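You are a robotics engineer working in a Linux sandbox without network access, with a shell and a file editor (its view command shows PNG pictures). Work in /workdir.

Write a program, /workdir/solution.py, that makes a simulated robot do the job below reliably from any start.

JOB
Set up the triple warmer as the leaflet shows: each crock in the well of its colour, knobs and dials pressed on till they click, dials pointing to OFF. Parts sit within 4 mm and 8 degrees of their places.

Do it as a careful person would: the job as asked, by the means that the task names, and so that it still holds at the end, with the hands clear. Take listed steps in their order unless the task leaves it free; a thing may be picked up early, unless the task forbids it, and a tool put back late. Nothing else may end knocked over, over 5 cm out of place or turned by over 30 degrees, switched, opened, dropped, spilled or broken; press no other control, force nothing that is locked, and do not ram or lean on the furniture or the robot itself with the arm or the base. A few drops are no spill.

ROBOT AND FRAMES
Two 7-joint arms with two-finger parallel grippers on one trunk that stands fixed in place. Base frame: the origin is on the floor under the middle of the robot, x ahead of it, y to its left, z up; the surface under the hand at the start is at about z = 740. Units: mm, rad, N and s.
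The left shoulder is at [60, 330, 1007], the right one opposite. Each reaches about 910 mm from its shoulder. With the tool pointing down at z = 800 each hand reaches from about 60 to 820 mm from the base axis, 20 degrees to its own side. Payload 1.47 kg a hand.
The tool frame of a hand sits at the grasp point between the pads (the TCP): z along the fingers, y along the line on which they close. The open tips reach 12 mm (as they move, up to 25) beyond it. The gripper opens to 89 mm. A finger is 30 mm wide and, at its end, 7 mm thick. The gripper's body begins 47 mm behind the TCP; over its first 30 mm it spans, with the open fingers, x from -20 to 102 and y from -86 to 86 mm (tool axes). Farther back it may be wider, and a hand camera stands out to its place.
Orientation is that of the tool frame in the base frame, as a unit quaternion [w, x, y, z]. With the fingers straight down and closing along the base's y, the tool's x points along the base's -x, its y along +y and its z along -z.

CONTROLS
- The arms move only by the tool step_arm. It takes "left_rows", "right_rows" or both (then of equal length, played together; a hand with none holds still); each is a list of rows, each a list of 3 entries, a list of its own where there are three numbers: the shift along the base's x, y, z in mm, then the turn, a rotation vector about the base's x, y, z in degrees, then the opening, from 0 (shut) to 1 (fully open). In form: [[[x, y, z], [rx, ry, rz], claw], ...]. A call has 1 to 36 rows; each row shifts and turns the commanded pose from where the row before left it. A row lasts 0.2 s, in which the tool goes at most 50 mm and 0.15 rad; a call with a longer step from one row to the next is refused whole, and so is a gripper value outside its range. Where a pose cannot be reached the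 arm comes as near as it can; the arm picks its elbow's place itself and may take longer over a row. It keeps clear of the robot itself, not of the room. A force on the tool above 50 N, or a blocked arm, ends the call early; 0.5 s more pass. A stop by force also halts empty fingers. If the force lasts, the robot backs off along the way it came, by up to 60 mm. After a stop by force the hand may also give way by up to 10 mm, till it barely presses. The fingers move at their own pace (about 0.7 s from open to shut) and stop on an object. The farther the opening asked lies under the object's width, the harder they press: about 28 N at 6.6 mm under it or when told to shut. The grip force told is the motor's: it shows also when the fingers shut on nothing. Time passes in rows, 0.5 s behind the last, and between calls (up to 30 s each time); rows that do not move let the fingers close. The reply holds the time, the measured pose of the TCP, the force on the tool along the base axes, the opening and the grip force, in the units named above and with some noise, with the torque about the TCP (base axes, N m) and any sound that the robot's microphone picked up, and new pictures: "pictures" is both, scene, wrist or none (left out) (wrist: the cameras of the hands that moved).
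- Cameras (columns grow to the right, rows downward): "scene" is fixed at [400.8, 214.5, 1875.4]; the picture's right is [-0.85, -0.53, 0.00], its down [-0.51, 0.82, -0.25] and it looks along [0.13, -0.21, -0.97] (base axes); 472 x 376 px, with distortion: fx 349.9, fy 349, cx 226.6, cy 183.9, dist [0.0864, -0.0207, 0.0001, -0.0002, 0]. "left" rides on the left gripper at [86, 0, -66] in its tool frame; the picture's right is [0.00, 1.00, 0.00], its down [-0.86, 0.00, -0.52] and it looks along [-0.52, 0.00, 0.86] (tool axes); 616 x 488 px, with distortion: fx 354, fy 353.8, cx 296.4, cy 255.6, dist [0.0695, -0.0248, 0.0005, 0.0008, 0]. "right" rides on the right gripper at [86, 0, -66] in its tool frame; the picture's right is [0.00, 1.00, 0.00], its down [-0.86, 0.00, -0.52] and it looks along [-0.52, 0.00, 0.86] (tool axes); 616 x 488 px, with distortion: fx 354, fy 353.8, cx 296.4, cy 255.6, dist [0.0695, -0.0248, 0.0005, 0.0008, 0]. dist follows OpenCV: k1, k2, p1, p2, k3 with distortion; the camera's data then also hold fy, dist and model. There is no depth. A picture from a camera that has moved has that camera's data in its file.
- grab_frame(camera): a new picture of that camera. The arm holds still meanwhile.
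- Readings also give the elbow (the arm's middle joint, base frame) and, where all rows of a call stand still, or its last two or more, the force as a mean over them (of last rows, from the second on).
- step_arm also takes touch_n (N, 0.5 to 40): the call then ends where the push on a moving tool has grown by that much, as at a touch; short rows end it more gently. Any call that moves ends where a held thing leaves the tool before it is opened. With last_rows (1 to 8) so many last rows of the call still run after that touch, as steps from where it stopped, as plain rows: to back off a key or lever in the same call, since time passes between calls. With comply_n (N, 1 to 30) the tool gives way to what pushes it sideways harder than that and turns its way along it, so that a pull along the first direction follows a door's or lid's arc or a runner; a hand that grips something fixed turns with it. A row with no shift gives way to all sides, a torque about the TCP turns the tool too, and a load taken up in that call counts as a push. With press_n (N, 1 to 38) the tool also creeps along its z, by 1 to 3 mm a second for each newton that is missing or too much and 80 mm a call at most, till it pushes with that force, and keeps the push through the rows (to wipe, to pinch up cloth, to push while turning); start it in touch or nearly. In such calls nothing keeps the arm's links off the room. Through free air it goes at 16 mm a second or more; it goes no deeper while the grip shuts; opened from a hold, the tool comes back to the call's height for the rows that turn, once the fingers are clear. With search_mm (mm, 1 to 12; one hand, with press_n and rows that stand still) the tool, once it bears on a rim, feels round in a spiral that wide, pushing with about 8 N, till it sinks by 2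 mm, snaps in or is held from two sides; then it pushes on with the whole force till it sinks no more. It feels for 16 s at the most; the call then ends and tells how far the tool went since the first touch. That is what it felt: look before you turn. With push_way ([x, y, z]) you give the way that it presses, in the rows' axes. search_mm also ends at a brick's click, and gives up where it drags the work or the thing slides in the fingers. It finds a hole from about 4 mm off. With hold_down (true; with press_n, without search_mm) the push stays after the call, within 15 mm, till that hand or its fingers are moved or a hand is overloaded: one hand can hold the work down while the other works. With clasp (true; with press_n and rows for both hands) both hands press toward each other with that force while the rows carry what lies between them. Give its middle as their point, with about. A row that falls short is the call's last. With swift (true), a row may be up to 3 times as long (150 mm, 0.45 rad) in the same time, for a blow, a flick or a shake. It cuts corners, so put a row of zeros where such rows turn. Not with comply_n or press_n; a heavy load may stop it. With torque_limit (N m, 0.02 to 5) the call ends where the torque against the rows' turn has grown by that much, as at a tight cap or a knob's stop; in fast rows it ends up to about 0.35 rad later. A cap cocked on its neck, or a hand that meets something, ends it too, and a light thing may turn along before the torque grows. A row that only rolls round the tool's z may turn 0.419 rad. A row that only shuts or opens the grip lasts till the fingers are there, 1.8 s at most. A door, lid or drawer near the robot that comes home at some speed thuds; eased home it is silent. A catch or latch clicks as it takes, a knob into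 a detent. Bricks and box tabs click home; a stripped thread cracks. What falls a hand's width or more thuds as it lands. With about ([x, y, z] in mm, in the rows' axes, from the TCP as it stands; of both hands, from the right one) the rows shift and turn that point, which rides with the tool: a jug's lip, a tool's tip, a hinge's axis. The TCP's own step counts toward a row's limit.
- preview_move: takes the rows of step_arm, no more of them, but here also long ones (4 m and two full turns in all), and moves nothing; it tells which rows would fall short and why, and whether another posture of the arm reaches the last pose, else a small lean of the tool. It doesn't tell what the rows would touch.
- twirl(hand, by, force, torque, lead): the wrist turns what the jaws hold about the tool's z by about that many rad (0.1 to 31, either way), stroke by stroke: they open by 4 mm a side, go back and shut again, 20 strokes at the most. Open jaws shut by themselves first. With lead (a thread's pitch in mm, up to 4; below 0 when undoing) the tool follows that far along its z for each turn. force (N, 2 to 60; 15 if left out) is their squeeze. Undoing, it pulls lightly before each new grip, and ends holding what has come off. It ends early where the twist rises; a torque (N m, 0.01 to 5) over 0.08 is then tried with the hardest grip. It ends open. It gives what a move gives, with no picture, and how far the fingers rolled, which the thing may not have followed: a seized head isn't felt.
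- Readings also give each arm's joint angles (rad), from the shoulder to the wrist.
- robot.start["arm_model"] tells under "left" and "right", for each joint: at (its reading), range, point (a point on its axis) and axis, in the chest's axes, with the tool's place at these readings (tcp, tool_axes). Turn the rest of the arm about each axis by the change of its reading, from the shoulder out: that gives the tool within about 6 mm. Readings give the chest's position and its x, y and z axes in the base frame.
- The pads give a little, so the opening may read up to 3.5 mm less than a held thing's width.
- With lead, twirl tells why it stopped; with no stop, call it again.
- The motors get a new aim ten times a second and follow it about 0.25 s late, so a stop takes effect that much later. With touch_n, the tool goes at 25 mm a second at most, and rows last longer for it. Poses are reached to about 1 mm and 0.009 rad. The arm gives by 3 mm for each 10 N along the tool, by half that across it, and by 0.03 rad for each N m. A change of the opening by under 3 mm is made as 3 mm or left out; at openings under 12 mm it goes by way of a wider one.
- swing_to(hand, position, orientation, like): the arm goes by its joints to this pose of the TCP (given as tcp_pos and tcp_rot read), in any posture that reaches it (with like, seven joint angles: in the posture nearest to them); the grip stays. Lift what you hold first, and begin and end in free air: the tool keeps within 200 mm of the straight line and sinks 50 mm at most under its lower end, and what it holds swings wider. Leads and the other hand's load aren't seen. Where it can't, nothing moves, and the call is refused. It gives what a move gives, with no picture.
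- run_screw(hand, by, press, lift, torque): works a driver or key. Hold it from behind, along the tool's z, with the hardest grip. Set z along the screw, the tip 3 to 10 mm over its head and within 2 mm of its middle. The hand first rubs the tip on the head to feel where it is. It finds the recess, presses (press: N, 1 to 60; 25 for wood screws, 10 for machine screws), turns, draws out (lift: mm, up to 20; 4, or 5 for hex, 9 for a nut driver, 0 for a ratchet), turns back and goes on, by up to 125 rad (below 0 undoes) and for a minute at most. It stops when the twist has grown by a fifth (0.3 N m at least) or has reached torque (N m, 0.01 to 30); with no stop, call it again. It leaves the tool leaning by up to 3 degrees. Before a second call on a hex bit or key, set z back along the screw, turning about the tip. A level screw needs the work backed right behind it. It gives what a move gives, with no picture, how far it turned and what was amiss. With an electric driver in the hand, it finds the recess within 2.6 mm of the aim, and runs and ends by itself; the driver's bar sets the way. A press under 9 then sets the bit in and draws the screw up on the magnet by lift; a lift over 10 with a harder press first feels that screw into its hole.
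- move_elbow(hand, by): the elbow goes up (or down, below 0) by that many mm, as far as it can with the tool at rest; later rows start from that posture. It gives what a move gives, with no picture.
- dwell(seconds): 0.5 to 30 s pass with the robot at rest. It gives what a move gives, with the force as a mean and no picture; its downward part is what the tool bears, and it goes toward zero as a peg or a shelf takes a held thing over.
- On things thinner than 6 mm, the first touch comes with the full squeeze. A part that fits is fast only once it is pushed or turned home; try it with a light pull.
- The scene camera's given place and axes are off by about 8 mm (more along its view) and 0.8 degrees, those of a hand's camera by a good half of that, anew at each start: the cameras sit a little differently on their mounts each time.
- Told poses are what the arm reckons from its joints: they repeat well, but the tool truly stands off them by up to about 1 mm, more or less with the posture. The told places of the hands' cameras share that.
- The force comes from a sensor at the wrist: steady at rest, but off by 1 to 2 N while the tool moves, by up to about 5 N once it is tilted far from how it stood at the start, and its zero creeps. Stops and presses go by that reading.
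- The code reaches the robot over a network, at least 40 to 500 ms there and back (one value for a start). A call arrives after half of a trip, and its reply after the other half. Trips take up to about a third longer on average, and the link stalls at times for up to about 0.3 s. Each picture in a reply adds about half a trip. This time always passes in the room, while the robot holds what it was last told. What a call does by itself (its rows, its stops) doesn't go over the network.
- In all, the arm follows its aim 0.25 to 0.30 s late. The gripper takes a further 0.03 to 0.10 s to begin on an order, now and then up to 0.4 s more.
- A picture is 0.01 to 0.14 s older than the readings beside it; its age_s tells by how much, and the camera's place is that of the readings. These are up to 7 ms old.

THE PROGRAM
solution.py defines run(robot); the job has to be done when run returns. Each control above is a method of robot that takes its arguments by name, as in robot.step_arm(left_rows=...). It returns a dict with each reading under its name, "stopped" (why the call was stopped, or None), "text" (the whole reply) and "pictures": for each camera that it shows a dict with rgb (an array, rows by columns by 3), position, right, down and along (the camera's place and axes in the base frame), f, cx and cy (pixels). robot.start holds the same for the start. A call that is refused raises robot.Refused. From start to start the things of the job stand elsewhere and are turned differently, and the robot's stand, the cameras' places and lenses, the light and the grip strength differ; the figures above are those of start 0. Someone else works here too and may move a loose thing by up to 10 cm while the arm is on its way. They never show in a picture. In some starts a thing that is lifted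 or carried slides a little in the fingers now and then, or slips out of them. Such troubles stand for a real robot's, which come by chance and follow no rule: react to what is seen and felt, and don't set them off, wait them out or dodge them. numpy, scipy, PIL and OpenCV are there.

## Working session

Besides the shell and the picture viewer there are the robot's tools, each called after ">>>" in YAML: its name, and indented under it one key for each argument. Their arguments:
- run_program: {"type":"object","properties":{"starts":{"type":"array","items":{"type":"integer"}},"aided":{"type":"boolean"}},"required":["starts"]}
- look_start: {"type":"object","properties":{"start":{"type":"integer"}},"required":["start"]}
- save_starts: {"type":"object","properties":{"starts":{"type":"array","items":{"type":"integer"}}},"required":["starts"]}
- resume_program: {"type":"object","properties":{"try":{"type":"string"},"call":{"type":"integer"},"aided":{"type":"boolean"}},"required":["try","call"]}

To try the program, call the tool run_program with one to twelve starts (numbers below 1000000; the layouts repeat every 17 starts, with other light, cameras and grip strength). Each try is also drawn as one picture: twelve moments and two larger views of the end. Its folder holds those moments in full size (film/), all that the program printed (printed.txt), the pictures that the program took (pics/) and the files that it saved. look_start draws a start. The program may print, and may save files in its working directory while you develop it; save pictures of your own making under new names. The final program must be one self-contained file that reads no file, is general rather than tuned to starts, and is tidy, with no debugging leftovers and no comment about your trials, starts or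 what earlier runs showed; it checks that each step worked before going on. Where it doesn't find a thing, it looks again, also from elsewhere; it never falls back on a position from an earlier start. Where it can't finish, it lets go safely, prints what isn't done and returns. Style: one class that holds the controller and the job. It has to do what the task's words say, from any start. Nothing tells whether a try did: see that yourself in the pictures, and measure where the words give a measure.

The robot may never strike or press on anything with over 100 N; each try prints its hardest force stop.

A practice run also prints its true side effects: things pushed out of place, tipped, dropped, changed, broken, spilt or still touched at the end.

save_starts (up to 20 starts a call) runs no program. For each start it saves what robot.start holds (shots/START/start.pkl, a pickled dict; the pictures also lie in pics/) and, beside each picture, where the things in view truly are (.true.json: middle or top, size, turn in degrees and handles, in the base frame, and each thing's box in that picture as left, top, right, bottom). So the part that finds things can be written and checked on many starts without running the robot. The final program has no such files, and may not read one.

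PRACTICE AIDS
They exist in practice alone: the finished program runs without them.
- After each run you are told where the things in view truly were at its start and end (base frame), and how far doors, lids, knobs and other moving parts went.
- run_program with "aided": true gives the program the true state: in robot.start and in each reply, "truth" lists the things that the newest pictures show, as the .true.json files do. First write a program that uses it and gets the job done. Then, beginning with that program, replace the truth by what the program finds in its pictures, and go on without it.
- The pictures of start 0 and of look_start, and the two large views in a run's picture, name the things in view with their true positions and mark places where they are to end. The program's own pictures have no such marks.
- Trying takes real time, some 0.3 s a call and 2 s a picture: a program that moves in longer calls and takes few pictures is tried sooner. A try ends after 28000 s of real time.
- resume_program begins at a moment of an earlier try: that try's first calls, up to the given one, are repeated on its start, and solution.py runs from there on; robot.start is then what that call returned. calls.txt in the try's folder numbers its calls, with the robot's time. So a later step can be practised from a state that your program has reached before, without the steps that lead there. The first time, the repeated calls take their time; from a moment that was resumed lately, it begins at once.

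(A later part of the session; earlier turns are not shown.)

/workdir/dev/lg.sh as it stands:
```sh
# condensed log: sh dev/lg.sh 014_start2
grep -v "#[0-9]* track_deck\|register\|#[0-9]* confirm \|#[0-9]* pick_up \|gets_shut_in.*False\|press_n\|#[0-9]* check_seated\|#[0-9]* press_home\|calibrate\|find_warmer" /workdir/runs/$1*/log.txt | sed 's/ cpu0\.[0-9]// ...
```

>>> run_program:
  starts: [125,126,127,128,129,130,131,132,133,134,135,136]

```text
start 125: the program ran to its end; ended at 1222 s after 618 calls; force stops 0; side effects: none; picture: runs/036_start125/film.png
truly, at the start (base frame, mm): triple warmer middle [664.0, -4.0, 780.0], turned -94.0 degrees; small red crock middle [774.0, 309.0, 784.0], turned 100.0 degrees; small lid middle [529.0, -512.0, 754.0], turned -29.0 degrees; lid rest middle [491.0, 113.0, 792.0], turned -91.0 degrees; small cream crock middle [702.0, 507.0, 783.0], turned -23.0 degrees; small lid middle [493.0, -298.0, 764.0], turned 24.0 degrees; lid rest middle [490.0, 28.0, 792.0], turned -91.0 degrees; small green crock middle [480.0, 404.0, 787.0], turned -90.0 degrees; small lid middle [760.0, -448.0, 763.0], turned 13.0 degrees; lid rest middle [489.0, -57.0, 792.0], turned -91.0 degrees; spoon cup middle [397.0, -204.0, 756.0], turned -35.0 degrees; lid knob middle [784.0, -327.0, 753.0], turned 60.0 degrees; grey dial middle [449.0, 232.0, 757.0], turned -149.0 degrees; lid knob middle [666.0, -296.0, 763.0], turned 92.0 degrees; lid knob middle [752.0, -257.0, 763.0], turned -82.0 degrees; grey dial middle [597.0, 434.0, 759.0], turned -56.0 degrees
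truly, at the end (base frame, mm): triple warmer middle [664.0, -4.0, 780.0], turned -94.0 degrees; small red crock middle [683.0, 115.0, 799.0], turned 133.0 degrees; small lid middle [529.0, -512.0, 754.0], turned -29.0 degrees; lid rest middle [753.0, 111.0, 830.0], turned -94.0 degrees; small cream crock middle [671.0, 309.0, 797.0], turned -40.0 degrees; small lid middle [683.0, 115.0, 844.0], turned 149.0 degrees; lid rest middle [745.0, -9.0, 830.0], turned -93.0 degrees; small green crock middle [669.0, -125.0, 799.0], turned 123.0 degrees; small lid middle [668.0, -125.0, 844.0], turned 101.0 degrees; lid rest middle [737.0, -128.0, 830.0], turned -94.0 degrees; spoon cup middle [598.0, -60.0, 814.0], turned 165.0 degrees; lid knob middle [784.0, -327.0, 753.0], turned 60.0 degrees; grey dial middle [587.0, -119.0, 817.0], turned -97.0 degrees; lid knob middle [668.0, -125.0, 858.0], turned -135.0 degrees; grey dial middle [603.0, 120.0, 817.0], turned -94.0 degrees; lid knob middle [683.0, 115.0, 858.0], turned -100.0 degrees
Setback: the crock slipped out of the fingers
Setback: the crock wasn't found again
Not done: cream crock, cream lid, cream knob

start 126: the program ran to its end; ended at 1051 s after 632 calls; force stops 0; side effects: none; picture: runs/036_start126/film.png
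truly, at the start (base frame, mm): triple warmer middle [608.0, -103.0, 780.0], turned -90.0 degrees; small red crock middle [555.0, 177.0, 787.0], turned -90.0 degrees; small lid middle [432.0, -531.0, 764.0], turned -72.0 degrees; lid rest middle [435.0, 17.0, 792.0], turned -90.0 degrees; small cream crock middle [699.0, 282.0, 787.0], turned 134.0 degrees; small lid middle [503.0, -380.0, 764.0], turned -86.0 degrees; lid rest middle [435.0, -68.0, 792.0], turned -90.0 degrees; small green crock middle [447.0, 376.0, 783.0], turned 114.0 degrees; small lid middle [621.0, -382.0, 764.0], turned -99.0 degrees; lid rest middle [435.0, -153.0, 792.0], turned -90.0 degrees; spoon cup middle [538.0, -523.0, 781.0], turned -43.0 degrees; lid knob middle [574.0, -636.0, 753.0], turned 141.0 degrees; grey dial middle [557.0, 380.0, 749.0], turned -3.0 degrees; lid knob middle [366.0, -331.0, 753.0], turned 57.0 degrees; grey dial middle [566.0, 330.0, 759.0], turned -111.0 degrees; lid knob middle [642.0, -595.0, 753.0], turned -17.0 degrees
truly, at the end (base frame, mm): triple warmer middle [608.0, -103.0, 780.0], turned -90.0 degrees; small red crock middle [622.0, 17.0, 799.0], turned 45.0 degrees; small lid middle [619.0, -222.0, 844.0], turned -117.0 degrees; lid rest middle [691.0, 15.0, 830.0], turned -90.0 degrees; small cream crock middle [621.0, -104.0, 799.0], turned 106.0 degrees; small lid middle [620.0, -105.0, 844.0], turned 166.0 degrees; lid rest middle [689.0, -104.0, 830.0], turned -90.0 degrees; small green crock middle [620.0, -222.0, 799.0], turned -7.0 degrees; small lid middle [621.0, 15.0, 844.0], turned -135.0 degrees; lid rest middle [688.0, -223.0, 830.0], turned -90.0 degrees; spoon cup middle [545.0, -162.0, 814.0], turned 55.0 degrees;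 lid knob middle [619.0, -222.0, 858.0], turned -174.0 degrees; grey dial middle [540.0, 17.0, 817.0], turned -90.0 degrees; lid knob middle [621.0, 15.0, 858.0], turned -27.0 degrees; grey dial middle [539.0, -103.0, 817.0], turned -90.0 degrees; lid knob middle [620.0, -105.0, 858.0], turned 9.0 degrees
The warmer is set up.

start 127: the program ran to its end; ended at 941 s after 502 calls; force stops 0; side effects: none; picture: runs/036_start127/film.png
truly, at the start (base frame, mm): triple warmer middle [625.0, 96.0, 780.0], turned -84.0 degrees; small red crock middle [565.0, 380.0, 787.0], turned -91.0 degrees; small lid middle [526.0, -362.0, 763.0], turned -60.0 degrees; lid rest middle [438.0, 208.0, 792.0], turned -90.0 degrees; small cream crock middle [695.0, 499.0, 787.0], turned -100.0 degrees; small lid middle [470.0, -186.0, 764.0], turned -142.0 degrees; lid rest middle [438.0, 123.0, 792.0], turned -90.0 degrees; small green crock middle [412.0, 477.0, 787.0], turned -125.0 degrees; small lid middle [726.0, -332.0, 762.0], turned -145.0 degrees; lid rest middle [438.0, 38.0, 792.0], turned -90.0 degrees; spoon cup middle [376.0, 110.0, 771.0], turned 125.0 degrees; lid knob middle [734.0, -191.0, 753.0], turned 29.0 degrees; grey dial middle [574.0, 477.0, 759.0], turned 96.0 degrees; lid knob middle [367.0, -129.0, 753.0], turned 165.0 degrees; grey dial middle [386.0, 307.0, 749.0], turned -138.0 degrees; lid knob middle [621.0, -389.0, 753.0], turned 105.0 degrees
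truly, at the end (base frame, mm): triple warmer middle [625.0, 96.0, 780.0], turned -84.0 degrees; small red crock middle [624.0, 218.0, 799.0], turned -4.0 degrees; small lid middle [651.0, -23.0, 844.0], turned 72.0 degrees; lid rest middle [693.0, 225.0, 830.0], turned -84.0 degrees; small cream crock middle [639.0, 98.0, 799.0], turned -145.0 degrees; small lid middle [623.0, 217.0, 844.0], turned 20.0 degrees; lid rest middle [706.0, 106.0, 830.0], turned -84.0 degrees; small green crock middle [652.0, -23.0, 799.0], turned 12.0 degrees; small lid middle [638.0, 99.0, 844.0], turned -95.0 degrees; lid rest middle [720.0, -13.0, 830.0], turned -84.0 degrees; spoon cup middle [570.0, 31.0, 814.0], turned -174.0 degrees; lid knob middle [623.0, 217.0, 858.0], turned -16.0 degrees; grey dial middle [557.0, 89.0, 817.0], turned -83.0 degrees; lid knob middle [638.0, 99.0, 858.0], turned -165.0 degrees; grey dial middle [570.0, -31.0, 817.0], turned -86.0 degrees; lid knob middle [651.0, -23.0, 858.0], turned -135.0 degrees
The warmer is set up.

start 128: the program ran to its end; ended at 875 s after 541 calls; force stops 0; side effects: none; picture: runs/036_start128/film.png
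truly, at the start (base frame, mm): triple warmer middle [605.0, -90.0, 780.0], turned -89.0 degrees; small red crock middle [555.0, 177.0, 787.0], turned -90.0 degrees; small lid middle [416.0, -559.0, 763.0], turned -62.0 degrees; lid rest middle [435.0, 17.0, 792.0], turned -90.0 degrees; small cream crock middle [692.0, 310.0, 787.0], turned 60.0 degrees; small lid middle [578.0, -383.0, 764.0], turned -161.0 degrees; lid rest middle [435.0, -68.0, 792.0], turned -90.0 degrees; small green crock middle [407.0, 324.0, 787.0], turned 68.0 degrees; small lid middle [611.0, -612.0, 754.0], turned 116.0 degrees; lid rest middle [435.0, -153.0, 792.0], turned -90.0 degrees; spoon cup middle [398.0, -315.0, 771.0], turned 39.0 degrees; lid knob middle [408.0, -380.0, 763.0], turned 28.0 degrees; grey dial middle [374.0, 173.0, 754.0], turned 59.0 degrees; lid knob middle [488.0, -408.0, 763.0], turned -159.0 degrees; grey dial middle [568.0, 323.0, 759.0], turned -3.0 degrees; lid knob middle [741.0, -334.0, 753.0], turned 63.0 degrees
truly, at the end (base frame, mm): triple warmer middle [605.0, -90.0, 780.0], turned -89.0 degrees; small red crock middle [614.0, 29.0, 799.0], turned 32.0 degrees; small lid middle [618.0, -90.0, 844.0], turned 45.0 degrees; lid rest middle [684.0, 32.0, 830.0], turned -88.0 degrees; small cream crock middle [619.0, -90.0, 799.0], turned 24.0 degrees; small lid middle [613.0, 29.0, 844.0], turned 151.0 degrees; lid rest middle [686.0, -88.0, 830.0], turned -89.0 degrees; small green crock middle [620.0, -211.0, 799.0], turned -62.0 degrees; small lid middle [619.0, -211.0, 844.0], turned 37.0 degrees; lid rest middle [689.0, -208.0, 830.0], turned -89.0 degrees; spoon cup middle [545.0, -153.0, 814.0], turned -1.0 degrees; lid knob middle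 [619.0, -211.0, 858.0], turned -38.0 degrees; grey dial middle [536.0, -92.0, 817.0], turned -88.0 degrees; lid knob middle [618.0, -90.0, 858.0], turned 143.0 degrees; grey dial middle [533.0, 28.0, 817.0], turned -90.0 degrees; lid knob middle [613.0, 29.0, 858.0], turned 93.0 degrees
The warmer is set up.

start 129: the program ran to its end; ended at 949 s after 583 calls; force stops 0; side effects: none; picture: runs/036_start129/film.png
truly, at the start (base frame, mm): triple warmer middle [619.0, 46.0, 780.0], turned -88.0 degrees; small red crock middle [535.0, 319.0, 787.0], turned -89.0 degrees; small lid middle [405.0, -287.0, 764.0], turned 140.0 degrees; lid rest middle [435.0, 167.0, 792.0], turned -90.0 degrees; small cream crock middle [663.0, 503.0, 785.0], turned 32.0 degrees; small lid middle [555.0, -242.0, 764.0], turned -90.0 degrees; lid rest middle [435.0, 82.0, 792.0], turned -90.0 degrees; small green crock middle [381.0, 355.0, 787.0], turned -142.0 degrees; small lid middle [760.0, -336.0, 759.0], turned -43.0 degrees; lid rest middle [435.0, -3.0, 792.0], turned -90.0 degrees; spoon cup middle [459.0, -183.0, 767.0], turned -178.0 degrees; lid knob middle [651.0, -380.0, 763.0], turned 150.0 degrees; grey dial middle [445.0, 245.0, 756.0], turned -164.0 degrees; lid knob middle [596.0, -422.0, 753.0], turned -79.0 degrees; grey dial middle [639.0, 336.0, 759.0], turned -166.0 degrees; lid knob middle [706.0, -215.0, 763.0], turned 30.0 degrees
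truly, at the end (base frame, mm): triple warmer middle [619.0, 46.0, 780.0], turned -88.0 degrees; small red crock middle [627.0, 167.0, 799.0], turned 0.0 degrees; small lid middle [632.0, 45.0, 844.0], turned -17.0 degrees; lid rest middle [697.0, 168.0, 830.0], turned -88.0 degrees; small cream crock middle [633.0, 45.0, 799.0], turned -49.0 degrees; small lid middle [626.0, 167.0, 844.0], turned -130.0 degrees; lid rest middle [700.0, 48.0, 830.0], turned -88.0 degrees; small green crock middle [636.0, -75.0, 799.0], turned 5.0 degrees; small lid middle [635.0, -74.0, 844.0], turned -62.0 degrees; lid rest middle [704.0, -72.0, 830.0], turned -88.0 degrees; spoon cup middle [559.0, -16.0, 814.0], turned 156.0 degrees; lid knob middle [632.0, 45.0, 858.0], turned 116.0 degrees; grey dial middle [553.0, -76.0, 817.0], turned -88.0 degrees; lid knob middle [635.0, -74.0, 858.0], turned -81.0 degrees; grey dial middle [550.0, 44.0, 817.0], turned -89.0 degrees; lid knob middle [626.0, 167.0, 858.0], turned -14.0 degrees
The warmer is set up.

start 130: the program ran to its end; ended at 916 s after 563 calls; force stops 0; side effects: none; picture: runs/036_start130/film.png
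truly, at the start (base frame, mm): triple warmer middle [605.0, 42.0, 780.0], turned -90.0 degrees; small red crock middle [395.0, 469.0, 787.0], turned 124.0 degrees; small lid middle [450.0, -438.0, 760.0], turned 73.0 degrees; lid rest middle [435.0, 167.0, 792.0], turned -90.0 degrees; small cream crock middle [654.0, 470.0, 787.0], turned 9.0 degrees; small lid middle [582.0, -251.0, 764.0], turned 116.0 degrees; lid rest middle [435.0, 82.0, 792.0], turned -90.0 degrees; small green crock middle [385.0, 306.0, 787.0], turned -151.0 degrees; small lid middle [655.0, -412.0, 763.0], turned 126.0 degrees; lid rest middle [435.0, -3.0, 792.0], turned -90.0 degrees; spoon cup middle [363.0, 28.0, 771.0], turned 24.0 degrees; lid knob middle [540.0, -341.0, 763.0], turned -103.0 degrees; grey dial middle [541.0, 530.0, 749.0], turned 62.0 degrees; lid knob middle [365.0, -163.0, 754.0], turned -50.0 degrees; grey dial middle [738.0, 199.0, 749.0], turned -25.0 degrees; lid knob middle [746.0, -308.0, 753.0], turned 134.0 degrees
truly, at the end (base frame, mm): triple warmer middle [605.0, 42.0, 780.0], turned -90.0 degrees; small red crock middle [616.0, 162.0, 799.0], turned -169.0 degrees; small lid middle [617.0, -80.0, 844.0], turned 157.0 degrees; lid rest middle [686.0, 162.0, 830.0], turned -90.0 degrees; small cream crock middle [617.0, 42.0, 799.0], turned -63.0 degrees; small lid middle [615.0, 162.0, 844.0], turned 68.0 degrees; lid rest middle [686.0, 42.0, 830.0], turned -90.0 degrees; small green crock middle [618.0, -79.0, 799.0], turned 7.0 degrees; small lid middle [617.0, 41.0, 844.0], turned -108.0 degrees; lid rest middle [684.0, -78.0, 831.0], turned -90.0 degrees; spoon cup middle [542.0, -18.0, 814.0], turned 21.0 degrees; lid knob middle [617.0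, -80.0, 858.0], turned 51.0 degrees; grey dial middle [535.0, 162.0, 817.0], turned -91.0 degrees; lid knob middle [615.0, 162.0, 858.0], turned -180.0 degrees; grey dial middle [536.0, -78.0, 817.0], turned -92.0 degrees; lid knob middle [617.0, 41.0, 858.0], turned 148.0 degrees
The warmer is set up.

start 131: the program ran to its end; ended at 778 s after 511 calls; force stops 0; side effects: none; picture: runs/036_start131/film.png
truly, at the start (base frame, mm): triple warmer middle [705.0, 42.0, 780.0], turned -90.0 degrees; small red crock middle [636.0, 318.0, 787.0], turned -88.0 degrees; small lid middle [528.0, -387.0, 764.0], turned -93.0 degrees; lid rest middle [525.0, 145.0, 792.0], turned -93.0 degrees; small cream crock middle [824.0, 346.0, 784.0], turned -75.0 degrees; small lid middle [639.0, -251.0, 764.0], turned -93.0 degrees; lid rest middle [521.0, 60.0, 792.0], turned -93.0 degrees; small green crock middle [484.0, 416.0, 787.0], turned 28.0 degrees; small lid middle [760.0, -407.0, 764.0], turned 72.0 degrees; lid rest middle [517.0, -25.0, 792.0], turned -93.0 degrees; spoon cup middle [617.0, -399.0, 781.0], turned 129.0 degrees; lid knob middle [746.0, -306.0, 763.0], turned 34.0 degrees; grey dial middle [629.0, 517.0, 749.0], turned 23.0 degrees; lid knob middle [860.0, -215.0, 753.0], turned -137.0 degrees; grey dial middle [492.0, 313.0, 759.0], turned -149.0 degrees; lid knob middle [753.0, -193.0, 763.0], turned -16.0 degrees
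truly, at the end (base frame, mm): triple warmer middle [705.0, 42.0, 780.0], turned -90.0 degrees; small red crock middle [718.0, 162.0, 799.0], turned -34.0 degrees; small lid middle [716.0, -78.0, 844.0], turned -150.0 degrees; lid rest middle [788.0, 161.0, 831.0], turned 90.0 degrees; small cream crock middle [719.0, 43.0, 799.0], turned -61.0 degrees; small lid middle [717.0, 163.0, 844.0], turned 7.0 degrees; lid rest middle [785.0, 43.0, 830.0], turned 90.0 degrees; small green crock middle [717.0, -78.0, 799.0], turned -118.0 degrees; small lid middle [717.0, 42.0, 844.0], turned 141.0 degrees; lid rest middle [783.0, -78.0, 831.0], turned -90.0 degrees; spoon cup middle [642.0, -18.0, 814.0], turned -103.0 degrees; lid knob middle [716.0, -78.0, 858.0], turned 48.0 degrees; grey dial middle [636.0, 162.0, 817.0], turned -92.0 degrees; lid knob middle [717.0, 42.0, 858.0], turned -167.0 degrees; grey dial middle [636.0, 42.0, 817.0], turned -92.0 degrees; lid knob middle [717.0, 163.0, 858.0], turned -43.0 degrees
The warmer is set up.

start 132: the program ran to its end; ended at 871 s after 561 calls; force stops 0; side effects: none; picture: runs/036_start132/film.png
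truly, at the start (base frame, mm): triple warmer middle [505.0, -8.0, 780.0], turned -90.0 degrees; small red crock middle [463.0, 277.0, 787.0], turned -90.0 degrees; small lid middle [328.0, -389.0, 764.0], turned -173.0 degrees; lid rest middle [322.0, 105.0, 792.0], turned -91.0 degrees; small cream crock middle [560.0, 414.0, 787.0], turned 83.0 degrees; small lid middle [464.0, -521.0, 759.0], turned -175.0 degrees; lid rest middle [320.0, 20.0, 792.0], turned -91.0 degrees; small green crock middle [341.0, 359.0, 787.0], turned 87.0 degrees; small lid middle [653.0, -454.0, 760.0], turned -117.0 degrees; lid rest middle [319.0, -65.0, 792.0], turned -91.0 degrees; spoon cup middle [283.0, -181.0, 781.0], turned -127.0 degrees; lid knob middle [425.0, -360.0, 763.0], turned 125.0 degrees; grey dial middle [557.0, 281.0, 759.0], turned 33.0 degrees; lid knob middle [442.0, -296.0, 763.0], turned -121.0 degrees; grey dial middle [431.0, 461.0, 749.0], turned 40.0 degrees; lid knob middle [522.0, -257.0, 763.0], turned -30.0 degrees
truly, at the end (base frame, mm): triple warmer middle [505.0, -8.0, 780.0], turned -90.0 degrees; small red crock middle [518.0, 111.0, 799.0], turned -136.0 degrees; small lid middle [518.0, 110.0, 844.0], turned 136.0 degrees; lid rest middle [586.0, 111.0, 830.0], turned -89.0 degrees; small cream crock middle [517.0, -8.0, 799.0], turned 163.0 degrees; small lid middle [516.0, -9.0, 844.0], turned 24.0 degrees; lid rest middle [586.0, -8.0, 830.0], turned -90.0 degrees; small green crock middle [519.0, -128.0, 799.0], turned -161.0 degrees; small lid middle [519.0, -127.0, 844.0], turned 37.0 degrees; lid rest middle [587.0, -128.0, 830.0], turned -90.0 degrees; spoon cup middle [443.0, -68.0, 814.0], turned -112.0 degrees; lid knob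 middle [519.0, -127.0, 858.0], turned 63.0 degrees; grey dial middle [436.0, -8.0, 817.0], turned -89.0 degrees; lid knob middle [516.0, -9.0, 858.0], turned 173.0 degrees; grey dial middle [436.0, 112.0, 817.0], turned -91.0 degrees; lid knob middle [518.0, 110.0, 858.0], turned 137.0 degrees
Setback: the lid has moved
Setback: the lid isn't where it was
The warmer is set up.

start 133: the program ran to its end; ended at 1031 s after 650 calls; force stops 0; side effects: none; picture: runs/036_start133/film.png
truly, at the start (base frame, mm): triple warmer middle [655.0, 42.0, 780.0], turned -90.0 degrees; small red crock middle [583.0, 319.0, 787.0], turned -88.0 degrees; small lid middle [538.0, -455.0, 760.0], turned -177.0 degrees; lid rest middle [485.0, 167.0, 792.0], turned -90.0 degrees; small cream crock middle [789.0, 392.0, 777.0], turned -6.0 degrees; small lid middle [660.0, -290.0, 764.0], turned -14.0 degrees; lid rest middle [485.0, 82.0, 792.0], turned -90.0 degrees; small green crock middle [471.0, 415.0, 787.0], turned -88.0 degrees; small lid middle [705.0, -405.0, 763.0], turned 97.0 degrees; lid rest middle [485.0, -3.0, 792.0], turned -90.0 degrees; spoon cup middle [413.0, 11.0, 771.0], turned -70.0 degrees; lid knob middle [424.0, -197.0, 754.0], turned -147.0 degrees; grey dial middle [689.0, 508.0, 749.0], turned -158.0 degrees; lid knob middle [488.0, -186.0, 753.0], turned 51.0 degrees; grey dial middle [784.0, 197.0, 749.0], turned 148.0 degrees; lid knob middle [858.0, -238.0, 754.0], turned -169.0 degrees
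truly, at the end (base frame, mm): triple warmer middle [655.0, 42.0, 780.0], turned -90.0 degrees; small red crock middle [669.0, 162.0, 799.0], turned 20.0 degrees; small lid middle [667.0, -80.0, 844.0], turned -75.0 degrees; lid rest middle [736.0, 163.0, 830.0], turned -90.0 degrees; small cream crock middle [669.0, 42.0, 799.0], turned -38.0 degrees; small lid middle [668.0, 163.0, 844.0], turned 91.0 degrees; lid rest middle [736.0, 43.0, 830.0], turned -90.0 degrees; small green crock middle [668.0, -79.0, 799.0], turned 50.0 degrees; small lid middle [668.0, 42.0, 844.0], turned 175.0 degrees; lid rest middle [736.0, -78.0, 830.0], turned -90.0 degrees; spoon cup middle [593.0, -18.0, 814.0], turned -103.0 degrees; lid knob middle [668.0, 42.0, 858.0], turned 67.0 degrees; lid knob middle [668.0, 163.0, 858.0], turned 83.0 degrees; lid knob middle [667.0, -80.0, 858.0], turned 124.0 degrees; grey dial middle [586.0, -78.0, 817.0], turned -91.0 degrees; draining board middle [580.0, 369.0, 745.0], turned -88.0 degrees
Setback: the crock slipped out of the fingers
The warmer is set up.

start 134: the program ran to its end; ended at 799 s after 523 calls; force stops 0; side effects: none; picture: runs/036_start134/film.png
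truly, at the start (base frame, mm): triple warmer middle [570.0, -54.0, 780.0], turned -90.0 degrees; small red crock middle [501.0, 215.0, 787.0], turned 160.0 degrees; small lid middle [337.0, -460.0, 764.0], turned 19.0 degrees; lid rest middle [405.0, 63.0, 792.0], turned -96.0 degrees; small cream crock middle [665.0, 353.0, 787.0], turned -108.0 degrees; small lid middle [451.0, -320.0, 764.0], turned 89.0 degrees; lid rest middle [396.0, -21.0, 792.0], turned -96.0 degrees; small green crock middle [358.0, 352.0, 787.0], turned -170.0 degrees; small lid middle [660.0, -325.0, 761.0], turned 85.0 degrees; lid rest middle [387.0, -106.0, 792.0], turned -96.0 degrees; spoon cup middle [332.0, -262.0, 763.0], turned 169.0 degrees; lid knob middle [373.0, -365.0, 763.0], turned -100.0 degrees; grey dial middle [385.0, 232.0, 759.0], turned 36.0 degrees; lid knob middle [298.0, -289.0, 754.0], turned -120.0 degrees; grey dial middle [455.0, 408.0, 749.0], turned 55.0 degrees; lid knob middle [568.0, -546.0, 753.0], turned -69.0 degrees
truly, at the end (base frame, mm): triple warmer middle [570.0, -54.0, 780.0], turned -90.0 degrees; small red crock middle [584.0, 67.0, 799.0], turned -102.0 degrees; small lid middle [582.0, -175.0, 844.0], turned 84.0 degrees; lid rest middle [652.0, 66.0, 830.0], turned -90.0 degrees; small cream crock middle [583.0, -55.0, 799.0], turned -125.0 degrees; small lid middle [581.0, -54.0, 844.0], turned -172.0 degrees; lid rest middle [651.0, -55.0, 830.0], turned -90.0 degrees; small green crock middle [583.0, -174.0, 799.0], turned -34.0 degrees; small lid middle [583.0, 67.0, 844.0], turned 132.0 degrees; lid rest middle [650.0, -174.0, 830.0], turned -90.0 degrees; spoon cup middle [507.0, -113.0, 814.0], turned 157.0 degrees; lid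 knob middle [581.0, -54.0, 858.0], turned -146.0 degrees; grey dial middle [500.0, -173.0, 817.0], turned -89.0 degrees; lid knob middle [583.0, 67.0, 858.0], turned 14.0 degrees; grey dial middle [501.0, 67.0, 817.0], turned -91.0 degrees; lid knob middle [582.0, -175.0, 858.0], turned 106.0 degrees
The warmer is set up.

start 135: the program ran to its end; ended at 894 s after 555 calls; force stops 0; side effects: none; picture: runs/036_start135/film.png
truly, at the start (base frame, mm): triple warmer middle [595.0, 38.0, 780.0], turned -91.0 degrees; small red crock middle [581.0, 315.0, 787.0], turned -88.0 degrees; small lid middle [426.0, -374.0, 764.0], turned -155.0 degrees; lid rest middle [435.0, 167.0, 792.0], turned -90.0 degrees; small cream crock middle [721.0, 407.0, 787.0], turned 149.0 degrees; small lid middle [580.0, -243.0, 764.0], turned -90.0 degrees; lid rest middle [435.0, 82.0, 792.0], turned -90.0 degrees; small green crock middle [455.0, 457.0, 787.0], turned -115.0 degrees; small lid middle [726.0, -414.0, 762.0], turned -161.0 degrees; lid rest middle [435.0, -3.0, 792.0], turned -90.0 degrees; spoon cup middle [372.0, 48.0, 771.0], turned -98.0 degrees; lid knob middle [737.0, -211.0, 763.0], turned -140.0 degrees; grey dial middle [594.0, 526.0, 749.0], turned 174.0 degrees; lid knob middle [622.0, -422.0, 753.0], turned 44.0 degrees; grey dial middle [438.0, 319.0, 759.0], turned -115.0 degrees; lid knob middle [743.0, -119.0, 753.0], turned -35.0 degrees
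truly, at the end (base frame, mm): triple warmer middle [595.0, 38.0, 780.0], turned -91.0 degrees; small red crock middle [609.0, 158.0, 799.0], turned -9.0 degrees; small lid middle [606.0, 36.0, 844.0], turned -6.0 degrees; lid rest middle [675.0, 157.0, 831.0], turned -91.0 degrees; small cream crock middle [607.0, 37.0, 799.0], turned 166.0 degrees; small lid middle [608.0, 159.0, 844.0], turned 27.0 degrees; lid rest middle [676.0, 37.0, 830.0], turned -90.0 degrees; small green crock middle [605.0, -83.0, 799.0], turned 22.0 degrees; small lid middle [604.0, -84.0, 844.0], turned -172.0 degrees; lid rest middle [675.0, -83.0, 830.0], turned -90.0 degrees; spoon cup middle [531.0, -22.0, 814.0], turned -109.0 degrees; lid knob middle [606.0, 36.0, 858.0], turned -123.0 degrees; grey dial middle [527.0, 159.0, 817.0], turned -91.0 degrees; lid knob middle [604.0, -84.0, 858.0], turned -119.0 degrees; grey dial middle [526.0, 39.0, 817.0], turned -91.0 degrees; lid knob middle [608.0, 159.0, 858.0], turned -35.0 degrees
Setback: the rest has moved
The warmer is set up.

start 136: the program ran to its end; ended at 858 s after 540 calls; force stops 0; side effects: none; picture: runs/036_start136/film.png
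truly, at the start (base frame, mm): triple warmer middle [650.0, -117.0, 780.0], turned -91.0 degrees; small red crock middle [612.0, 185.0, 787.0], turned -93.0 degrees; small lid middle [465.0, -503.0, 764.0], turned 25.0 degrees; lid rest middle [485.0, 17.0, 792.0], turned -90.0 degrees; small cream crock middle [813.0, 241.0, 783.0], turned -118.0 degrees; small lid middle [605.0, -392.0, 764.0], turned -90.0 degrees; lid rest middle [485.0, -68.0, 792.0], turned -90.0 degrees; small green crock middle [496.0, 341.0, 787.0], turned -28.0 degrees; small lid middle [762.0, -460.0, 764.0], turned 74.0 degrees; lid rest middle [485.0, -153.0, 792.0], turned -90.0 degrees; spoon cup middle [426.0, -296.0, 771.0], turned -13.0 degrees; lid knob middle [647.0, -601.0, 753.0], turned -158.0 degrees; grey dial middle [415.0, 94.0, 749.0], turned -77.0 degrees; lid knob middle [591.0, -603.0, 753.0], turned 102.0 degrees; grey dial middle [594.0, 347.0, 759.0], turned -176.0 degrees; lid knob middle [685.0, -338.0, 763.0], turned 10.0 degrees
truly, at the end (base frame, mm): triple warmer middle [650.0, -117.0, 780.0], turned -91.0 degrees; small red crock middle [666.0, 3.0, 799.0], turned -43.0 degrees; small lid middle [658.0, -237.0, 844.0], turned -7.0 degrees; lid rest middle [735.0, 1.0, 830.0], turned -92.0 degrees; small cream crock middle [663.0, -119.0, 799.0], turned -120.0 degrees; lid rest middle [731.0, -119.0, 830.0], turned -92.0 degrees; small green crock middle [659.0, -237.0, 799.0], turned -153.0 degrees; small lid middle [662.0, -120.0, 844.0], turned 154.0 degrees; lid rest middle [728.0, -239.0, 830.0], turned -92.0 degrees; spoon cup middle [587.0, -175.0, 814.0], turned -13.0 degrees; grey dial middle [578.0, -235.0, 817.0], turned -92.0 degrees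; lid knob middle [658.0, -237.0, 858.0], turned 180.0 degrees; grey dial middle [584.0, 5.0, 817.0], turned -92.0 degrees; grey dial middle [581.0, -115.0, 817.0], turned -93.0 degrees; slotted board middle [485.0, -108.0, 751.0], turned -90.0 degrees
Setback: the crock isn't where it was
The warmer is set up.
```

```bash
cd /workdir && python dev/an.py 036 900; sh dev/lg.sh 036_start125 | cut -c1-260 | grep -A22 "plan_seating crock<7[0-9.]* 50" | head -50; python - <<'E'
import cv2, numpy as np
a=cv2.imread('/workdir/runs/036_start125/film.png')[600:,:640]; b=cv2.imread('/workdir/runs/036_start136/film.png')[600:,:640]
cv2.imwrite('/workdir/dev/a.jpg',np.hstack([a,b]))
E
```

```text
036_start125 #65 green-rest:2taps; #142 relay(dial t38 c1.5); #223 relay(dial t0 cNone); #227 relay(crock t0 c1.2); #247 red-dial:cost10.9; REFUSED; #308 cream-crock:cost4.6; #327 comb(crock); #345 comb(crock); #358 comb(crock); #369 comb(crock); #379 comb(crock); #391 comb(crock); #402 comb(crock); #414 comb(crock); #424 comb(crock); !find_again the crock wasn't found again; #573 relay(cup t91 c5.2); REFUSED; cpu204
036_start126 #65 green-rest:3taps; #99 cream-rest:2taps; #157 relay(dial t35 c1.5); #422 red-knob:5taps; #507 relay(knob t176 c3.8); #528 relay(knob t175 c3.9); #550 relay(knob t76 c2.1); #572 green-knob:2taps; cpu88
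036_start127 #112 red-rest:2taps; cpu51
036_start128 #89 cream-rest:3taps; #187 relay(dial t19 c0.8); #451 cream-knob:2taps; cpu67
036_start129 #133 relay(dial t31 c1.4); #461 green-knob:2taps; #501 relay(cup t90 c3.1); #521 relay(cup t180 c3.1); REFUSED; #544 relay(cup t90 c2.5); cpu98
036_start130 #67 relay(dial t0 c1.1); #407 relay(knob t78 c3.2); #427 red-knob:3taps; #501 green-knob:3taps; cpu66
036_start131 REFUSED; #272 cream-crock:cost4.7; cpu56
036_start132 #72 relay(dial t0 c2.9); #136 red-rest:2taps; !confirm the lid has moved; !pick_up the lid has moved; #378 comb(lid); #471 cream-knob:2taps; cpu77
036_start133 #68 relay(dial t0 c2.9); !pick_up the crock slipped out of the fingers; #339 comb(crock); #443 red-knob:2taps; #486 relay(knob t81 c2.6); #506 cream-knob:2taps; #551 relay(knob t76 c6.6); #572 relay(knob t75 c2.1); #590 green-knob:2taps; cpu101
036_start134 #214 red-dial:cost7.2; #484 relay(cup t76 c3.9); cpu71
036_start135 #66 relay(dial t0 c1.2); !confirm the rest has moved; !pick_up the rest has moved; #476 relay(knob t7 c0.2); #494 green-knob:2taps; cpu69
036_start136 #240 green-crock:cost5.2; #265 cream-crock:cost4.6; #299 comb(crock); #438 cream-knob:2taps; #478 green-knob:3taps; cpu73
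#308 plan_seating crock<701.2 502.6 744.7 t7.4 h-5> cream crock -> move(left c4.6 lean-30 w16 sp14 pick<664.2 487.3 827.3 t156.9 h-68> put<640.2 21.9 841.3 t150.0 h-138>) 
   #317 swing_to {} <698.3 282.1 964.0 t155.6 h-100> F [-1.7 -8.  -0.8] op 0.0 stopped (left hand): the held thing left the tool; the comma 
#327 comb crock [view89 view90 view91 view92 view93] [698.3 282.1 964. ] -> []  cpu10.9
#333 locate crock<685.6 125.2 738.2 t0.3 h0> -> False  cpu1.4
#345 comb crock [view97 view98 view99 view100 view101 view102] [618.1 281.3 807.1] [265 290] -> []  cpu17.8
#358 comb crock [view103 view104 view105 view106 view107 view108] [ 618.1 -288.7  807.1] [265 290] -> []  cpu14.3
#369 comb crock [view109 view110 view111 view112 view113] [765.1 190.4 807. ] -> []  cpu10.6
#379 comb crock [view114 view115 view116 view117 view118] [565.5 202.6 807. ] -> []  cpu11.8
#391 comb crock [view119 view120 view121 view122 view123] [753.   -9.2 807.1] -> []  cpu11.2
#402 comb crock [view124 view125 view126 view127 view128] [553.3   3.  807.1] -> []  cpu10.6
#414 comb crock [view129 view130 view131 view132 view133] [ 740.8 -208.8  807.2] -> []  cpu11.7
#424 comb crock [view134 view135 view136 view137 view138] [ 541.1 -196.6  807.2] -> []  cpu11.1
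!! find_again the crock wasn't found again
#429 locate crock<774.0 300.4 745.7 t8.9 h7> -> True 
#429 plan_seating crock<774.0 300.4 745.7 t8.9 h7> red crock -> move(left c2.6 lean20 w16 sp14 pick<764.3 338.2 827.5 t167.7 h22> put<644.1 134.7 840.3 t160.0 h57>) 
#440 see_load view142 ->  held [-21.6 -42.8 -75.8] lean 20.0 roll 0.2 spin -16.5
#442 see_load view143 ->  held [-22.3 -42.5 -75.5] lean 20.2 roll -0.1 spin -17.0
   #445 T4 <645.8 134.3 839.6 t160.0 h57> F [-0.4  0.5 -2.3] op 14.4 stop23
   sits_in [view144] True [-0.  -0.4  0.  -0.   0.  44.1] 0.85
#453 locate lid<492.4 -297.0 749.7 t0.0 h-0> -> True 
#453 plan_seating lid<492.4 -297.0 749.7 t0.0 h-0> red lid -> move(left c1.4 lean20 w13 sp14 pick<491.8 -290.6 790.8 t160.0 h-84> put<679.6 110.6 870.5 t160.0 h41>) 
#465 see_load view148 ->  held [ -9.2   0.7 -40.9] lean 19.8 roll -0.3 spin 84.4
#467 see_load view149 ->  held [ -8.8   0.1 -40.9] lean 20.0 roll 0.2 spin 84.6
```

View /workdir/dev/a.jpg

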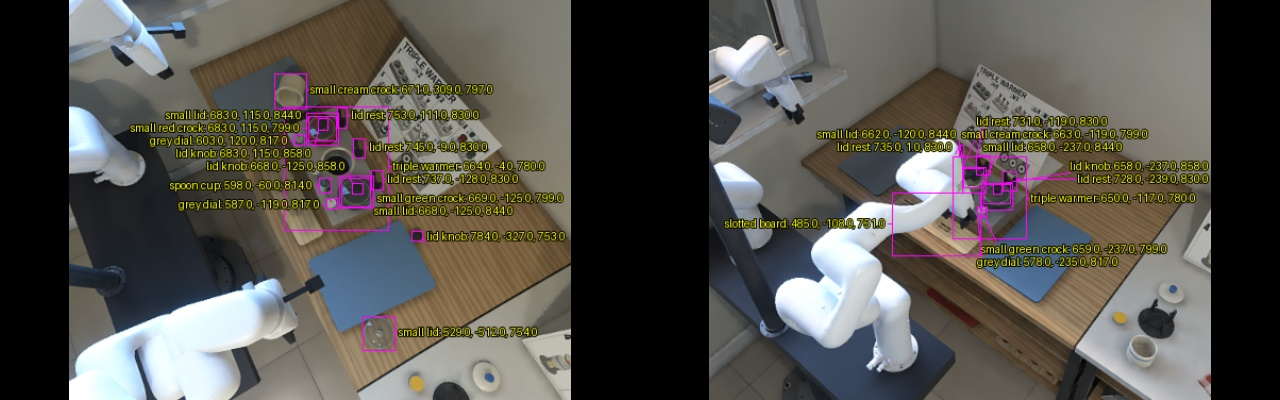

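```bash
cd /workdir && tail -12 runs/036_start136/log.txt | cut -c1-250; tail -12 runs/036_start136/calls.txt; cat runs/036_start136/printed.txt; ls runs/036_start136/film
```

```text
828 #521 plan_seating cup<425.6 -296.0 739.5 t0.0 h0> cup -> move(right c0.1 lean-10 w34 sp14 pick<427.6 -296.0 798.5 t170.0 h-2> put<587.9 -175.7 841.7 t170.0 h-1>)  cpu0.4
832 #524 confirm cup<425.4 -295.8 739.5 t0.1 h0> view146 ->   cpu0.0
840 #528 pick_up cup<425.4 -295.8 739.5 t0.1 h0> move(right c0.1 lean-10 w34 sp14 pick<427.6 -296.0 798.5 t170.0 h-2> put<587.9 -175.7 841.7 t170.0 h-1>) ->   cpu0.1
844 #531 see_load view147 ->  held [  8.5  -0.8 -58.4] lean -10.1 roll 0.5 spin 2.3 cpu0.0
844 #531 track_deck right ->  view147 <650.1 -117.3 807.2 t0.0 h-1> -1.42 cpu0.0
846 #533 see_load view148 ->  held [  8.6  -0.3 -58.4] lean -10.3 roll 0.4 spin 2.3 cpu0.0
846 #533 track_deck right ->  view148 <649.7 -117.1 807.1 t0.0 h-1> -1.39 cpu0.0
   #536 step_arm {'touch_n': 4} <588.2 -175.4 841.8 t169.8 h-1> F [ 0.8 -0.7  0.4] op 33.2 stopped in row 14 (right hand): the force on the tool change 
855 #539 track_deck right ->  view149 <650.1 -116.9 807.0 t0.0 h-1> -1.37 cpu0.0
   sits_in [view149] True [ 0.2 -0.1  0.  -0.  -0.   2.1] 0.75
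855 #539 check_seated cup -> True  cpu0.1
cpu 73.76825964
529 841.1 s swing_to
530 843.5 s swing_to
531 843.7 s grab_frame
532 846.2 s step_arm
533 846.3 s grab_frame
534 848.2 s step_arm
535 849.1 s step_arm
536 852.6 s step_arm
537 853.6 s step_arm
538 855.3 s step_arm
539 855.5 s grab_frame
540 858.0 s swing_to
Setback: the crock isn't where it was
The warmer is set up.
00_0s.png
01_27s.png
02_65s.png
03_89s.png
04_153s.png
05_192s.png
06_270s.png
07_341s.png
08_472s.png
09_600s.png
10_780s.png
11_858s.png
```

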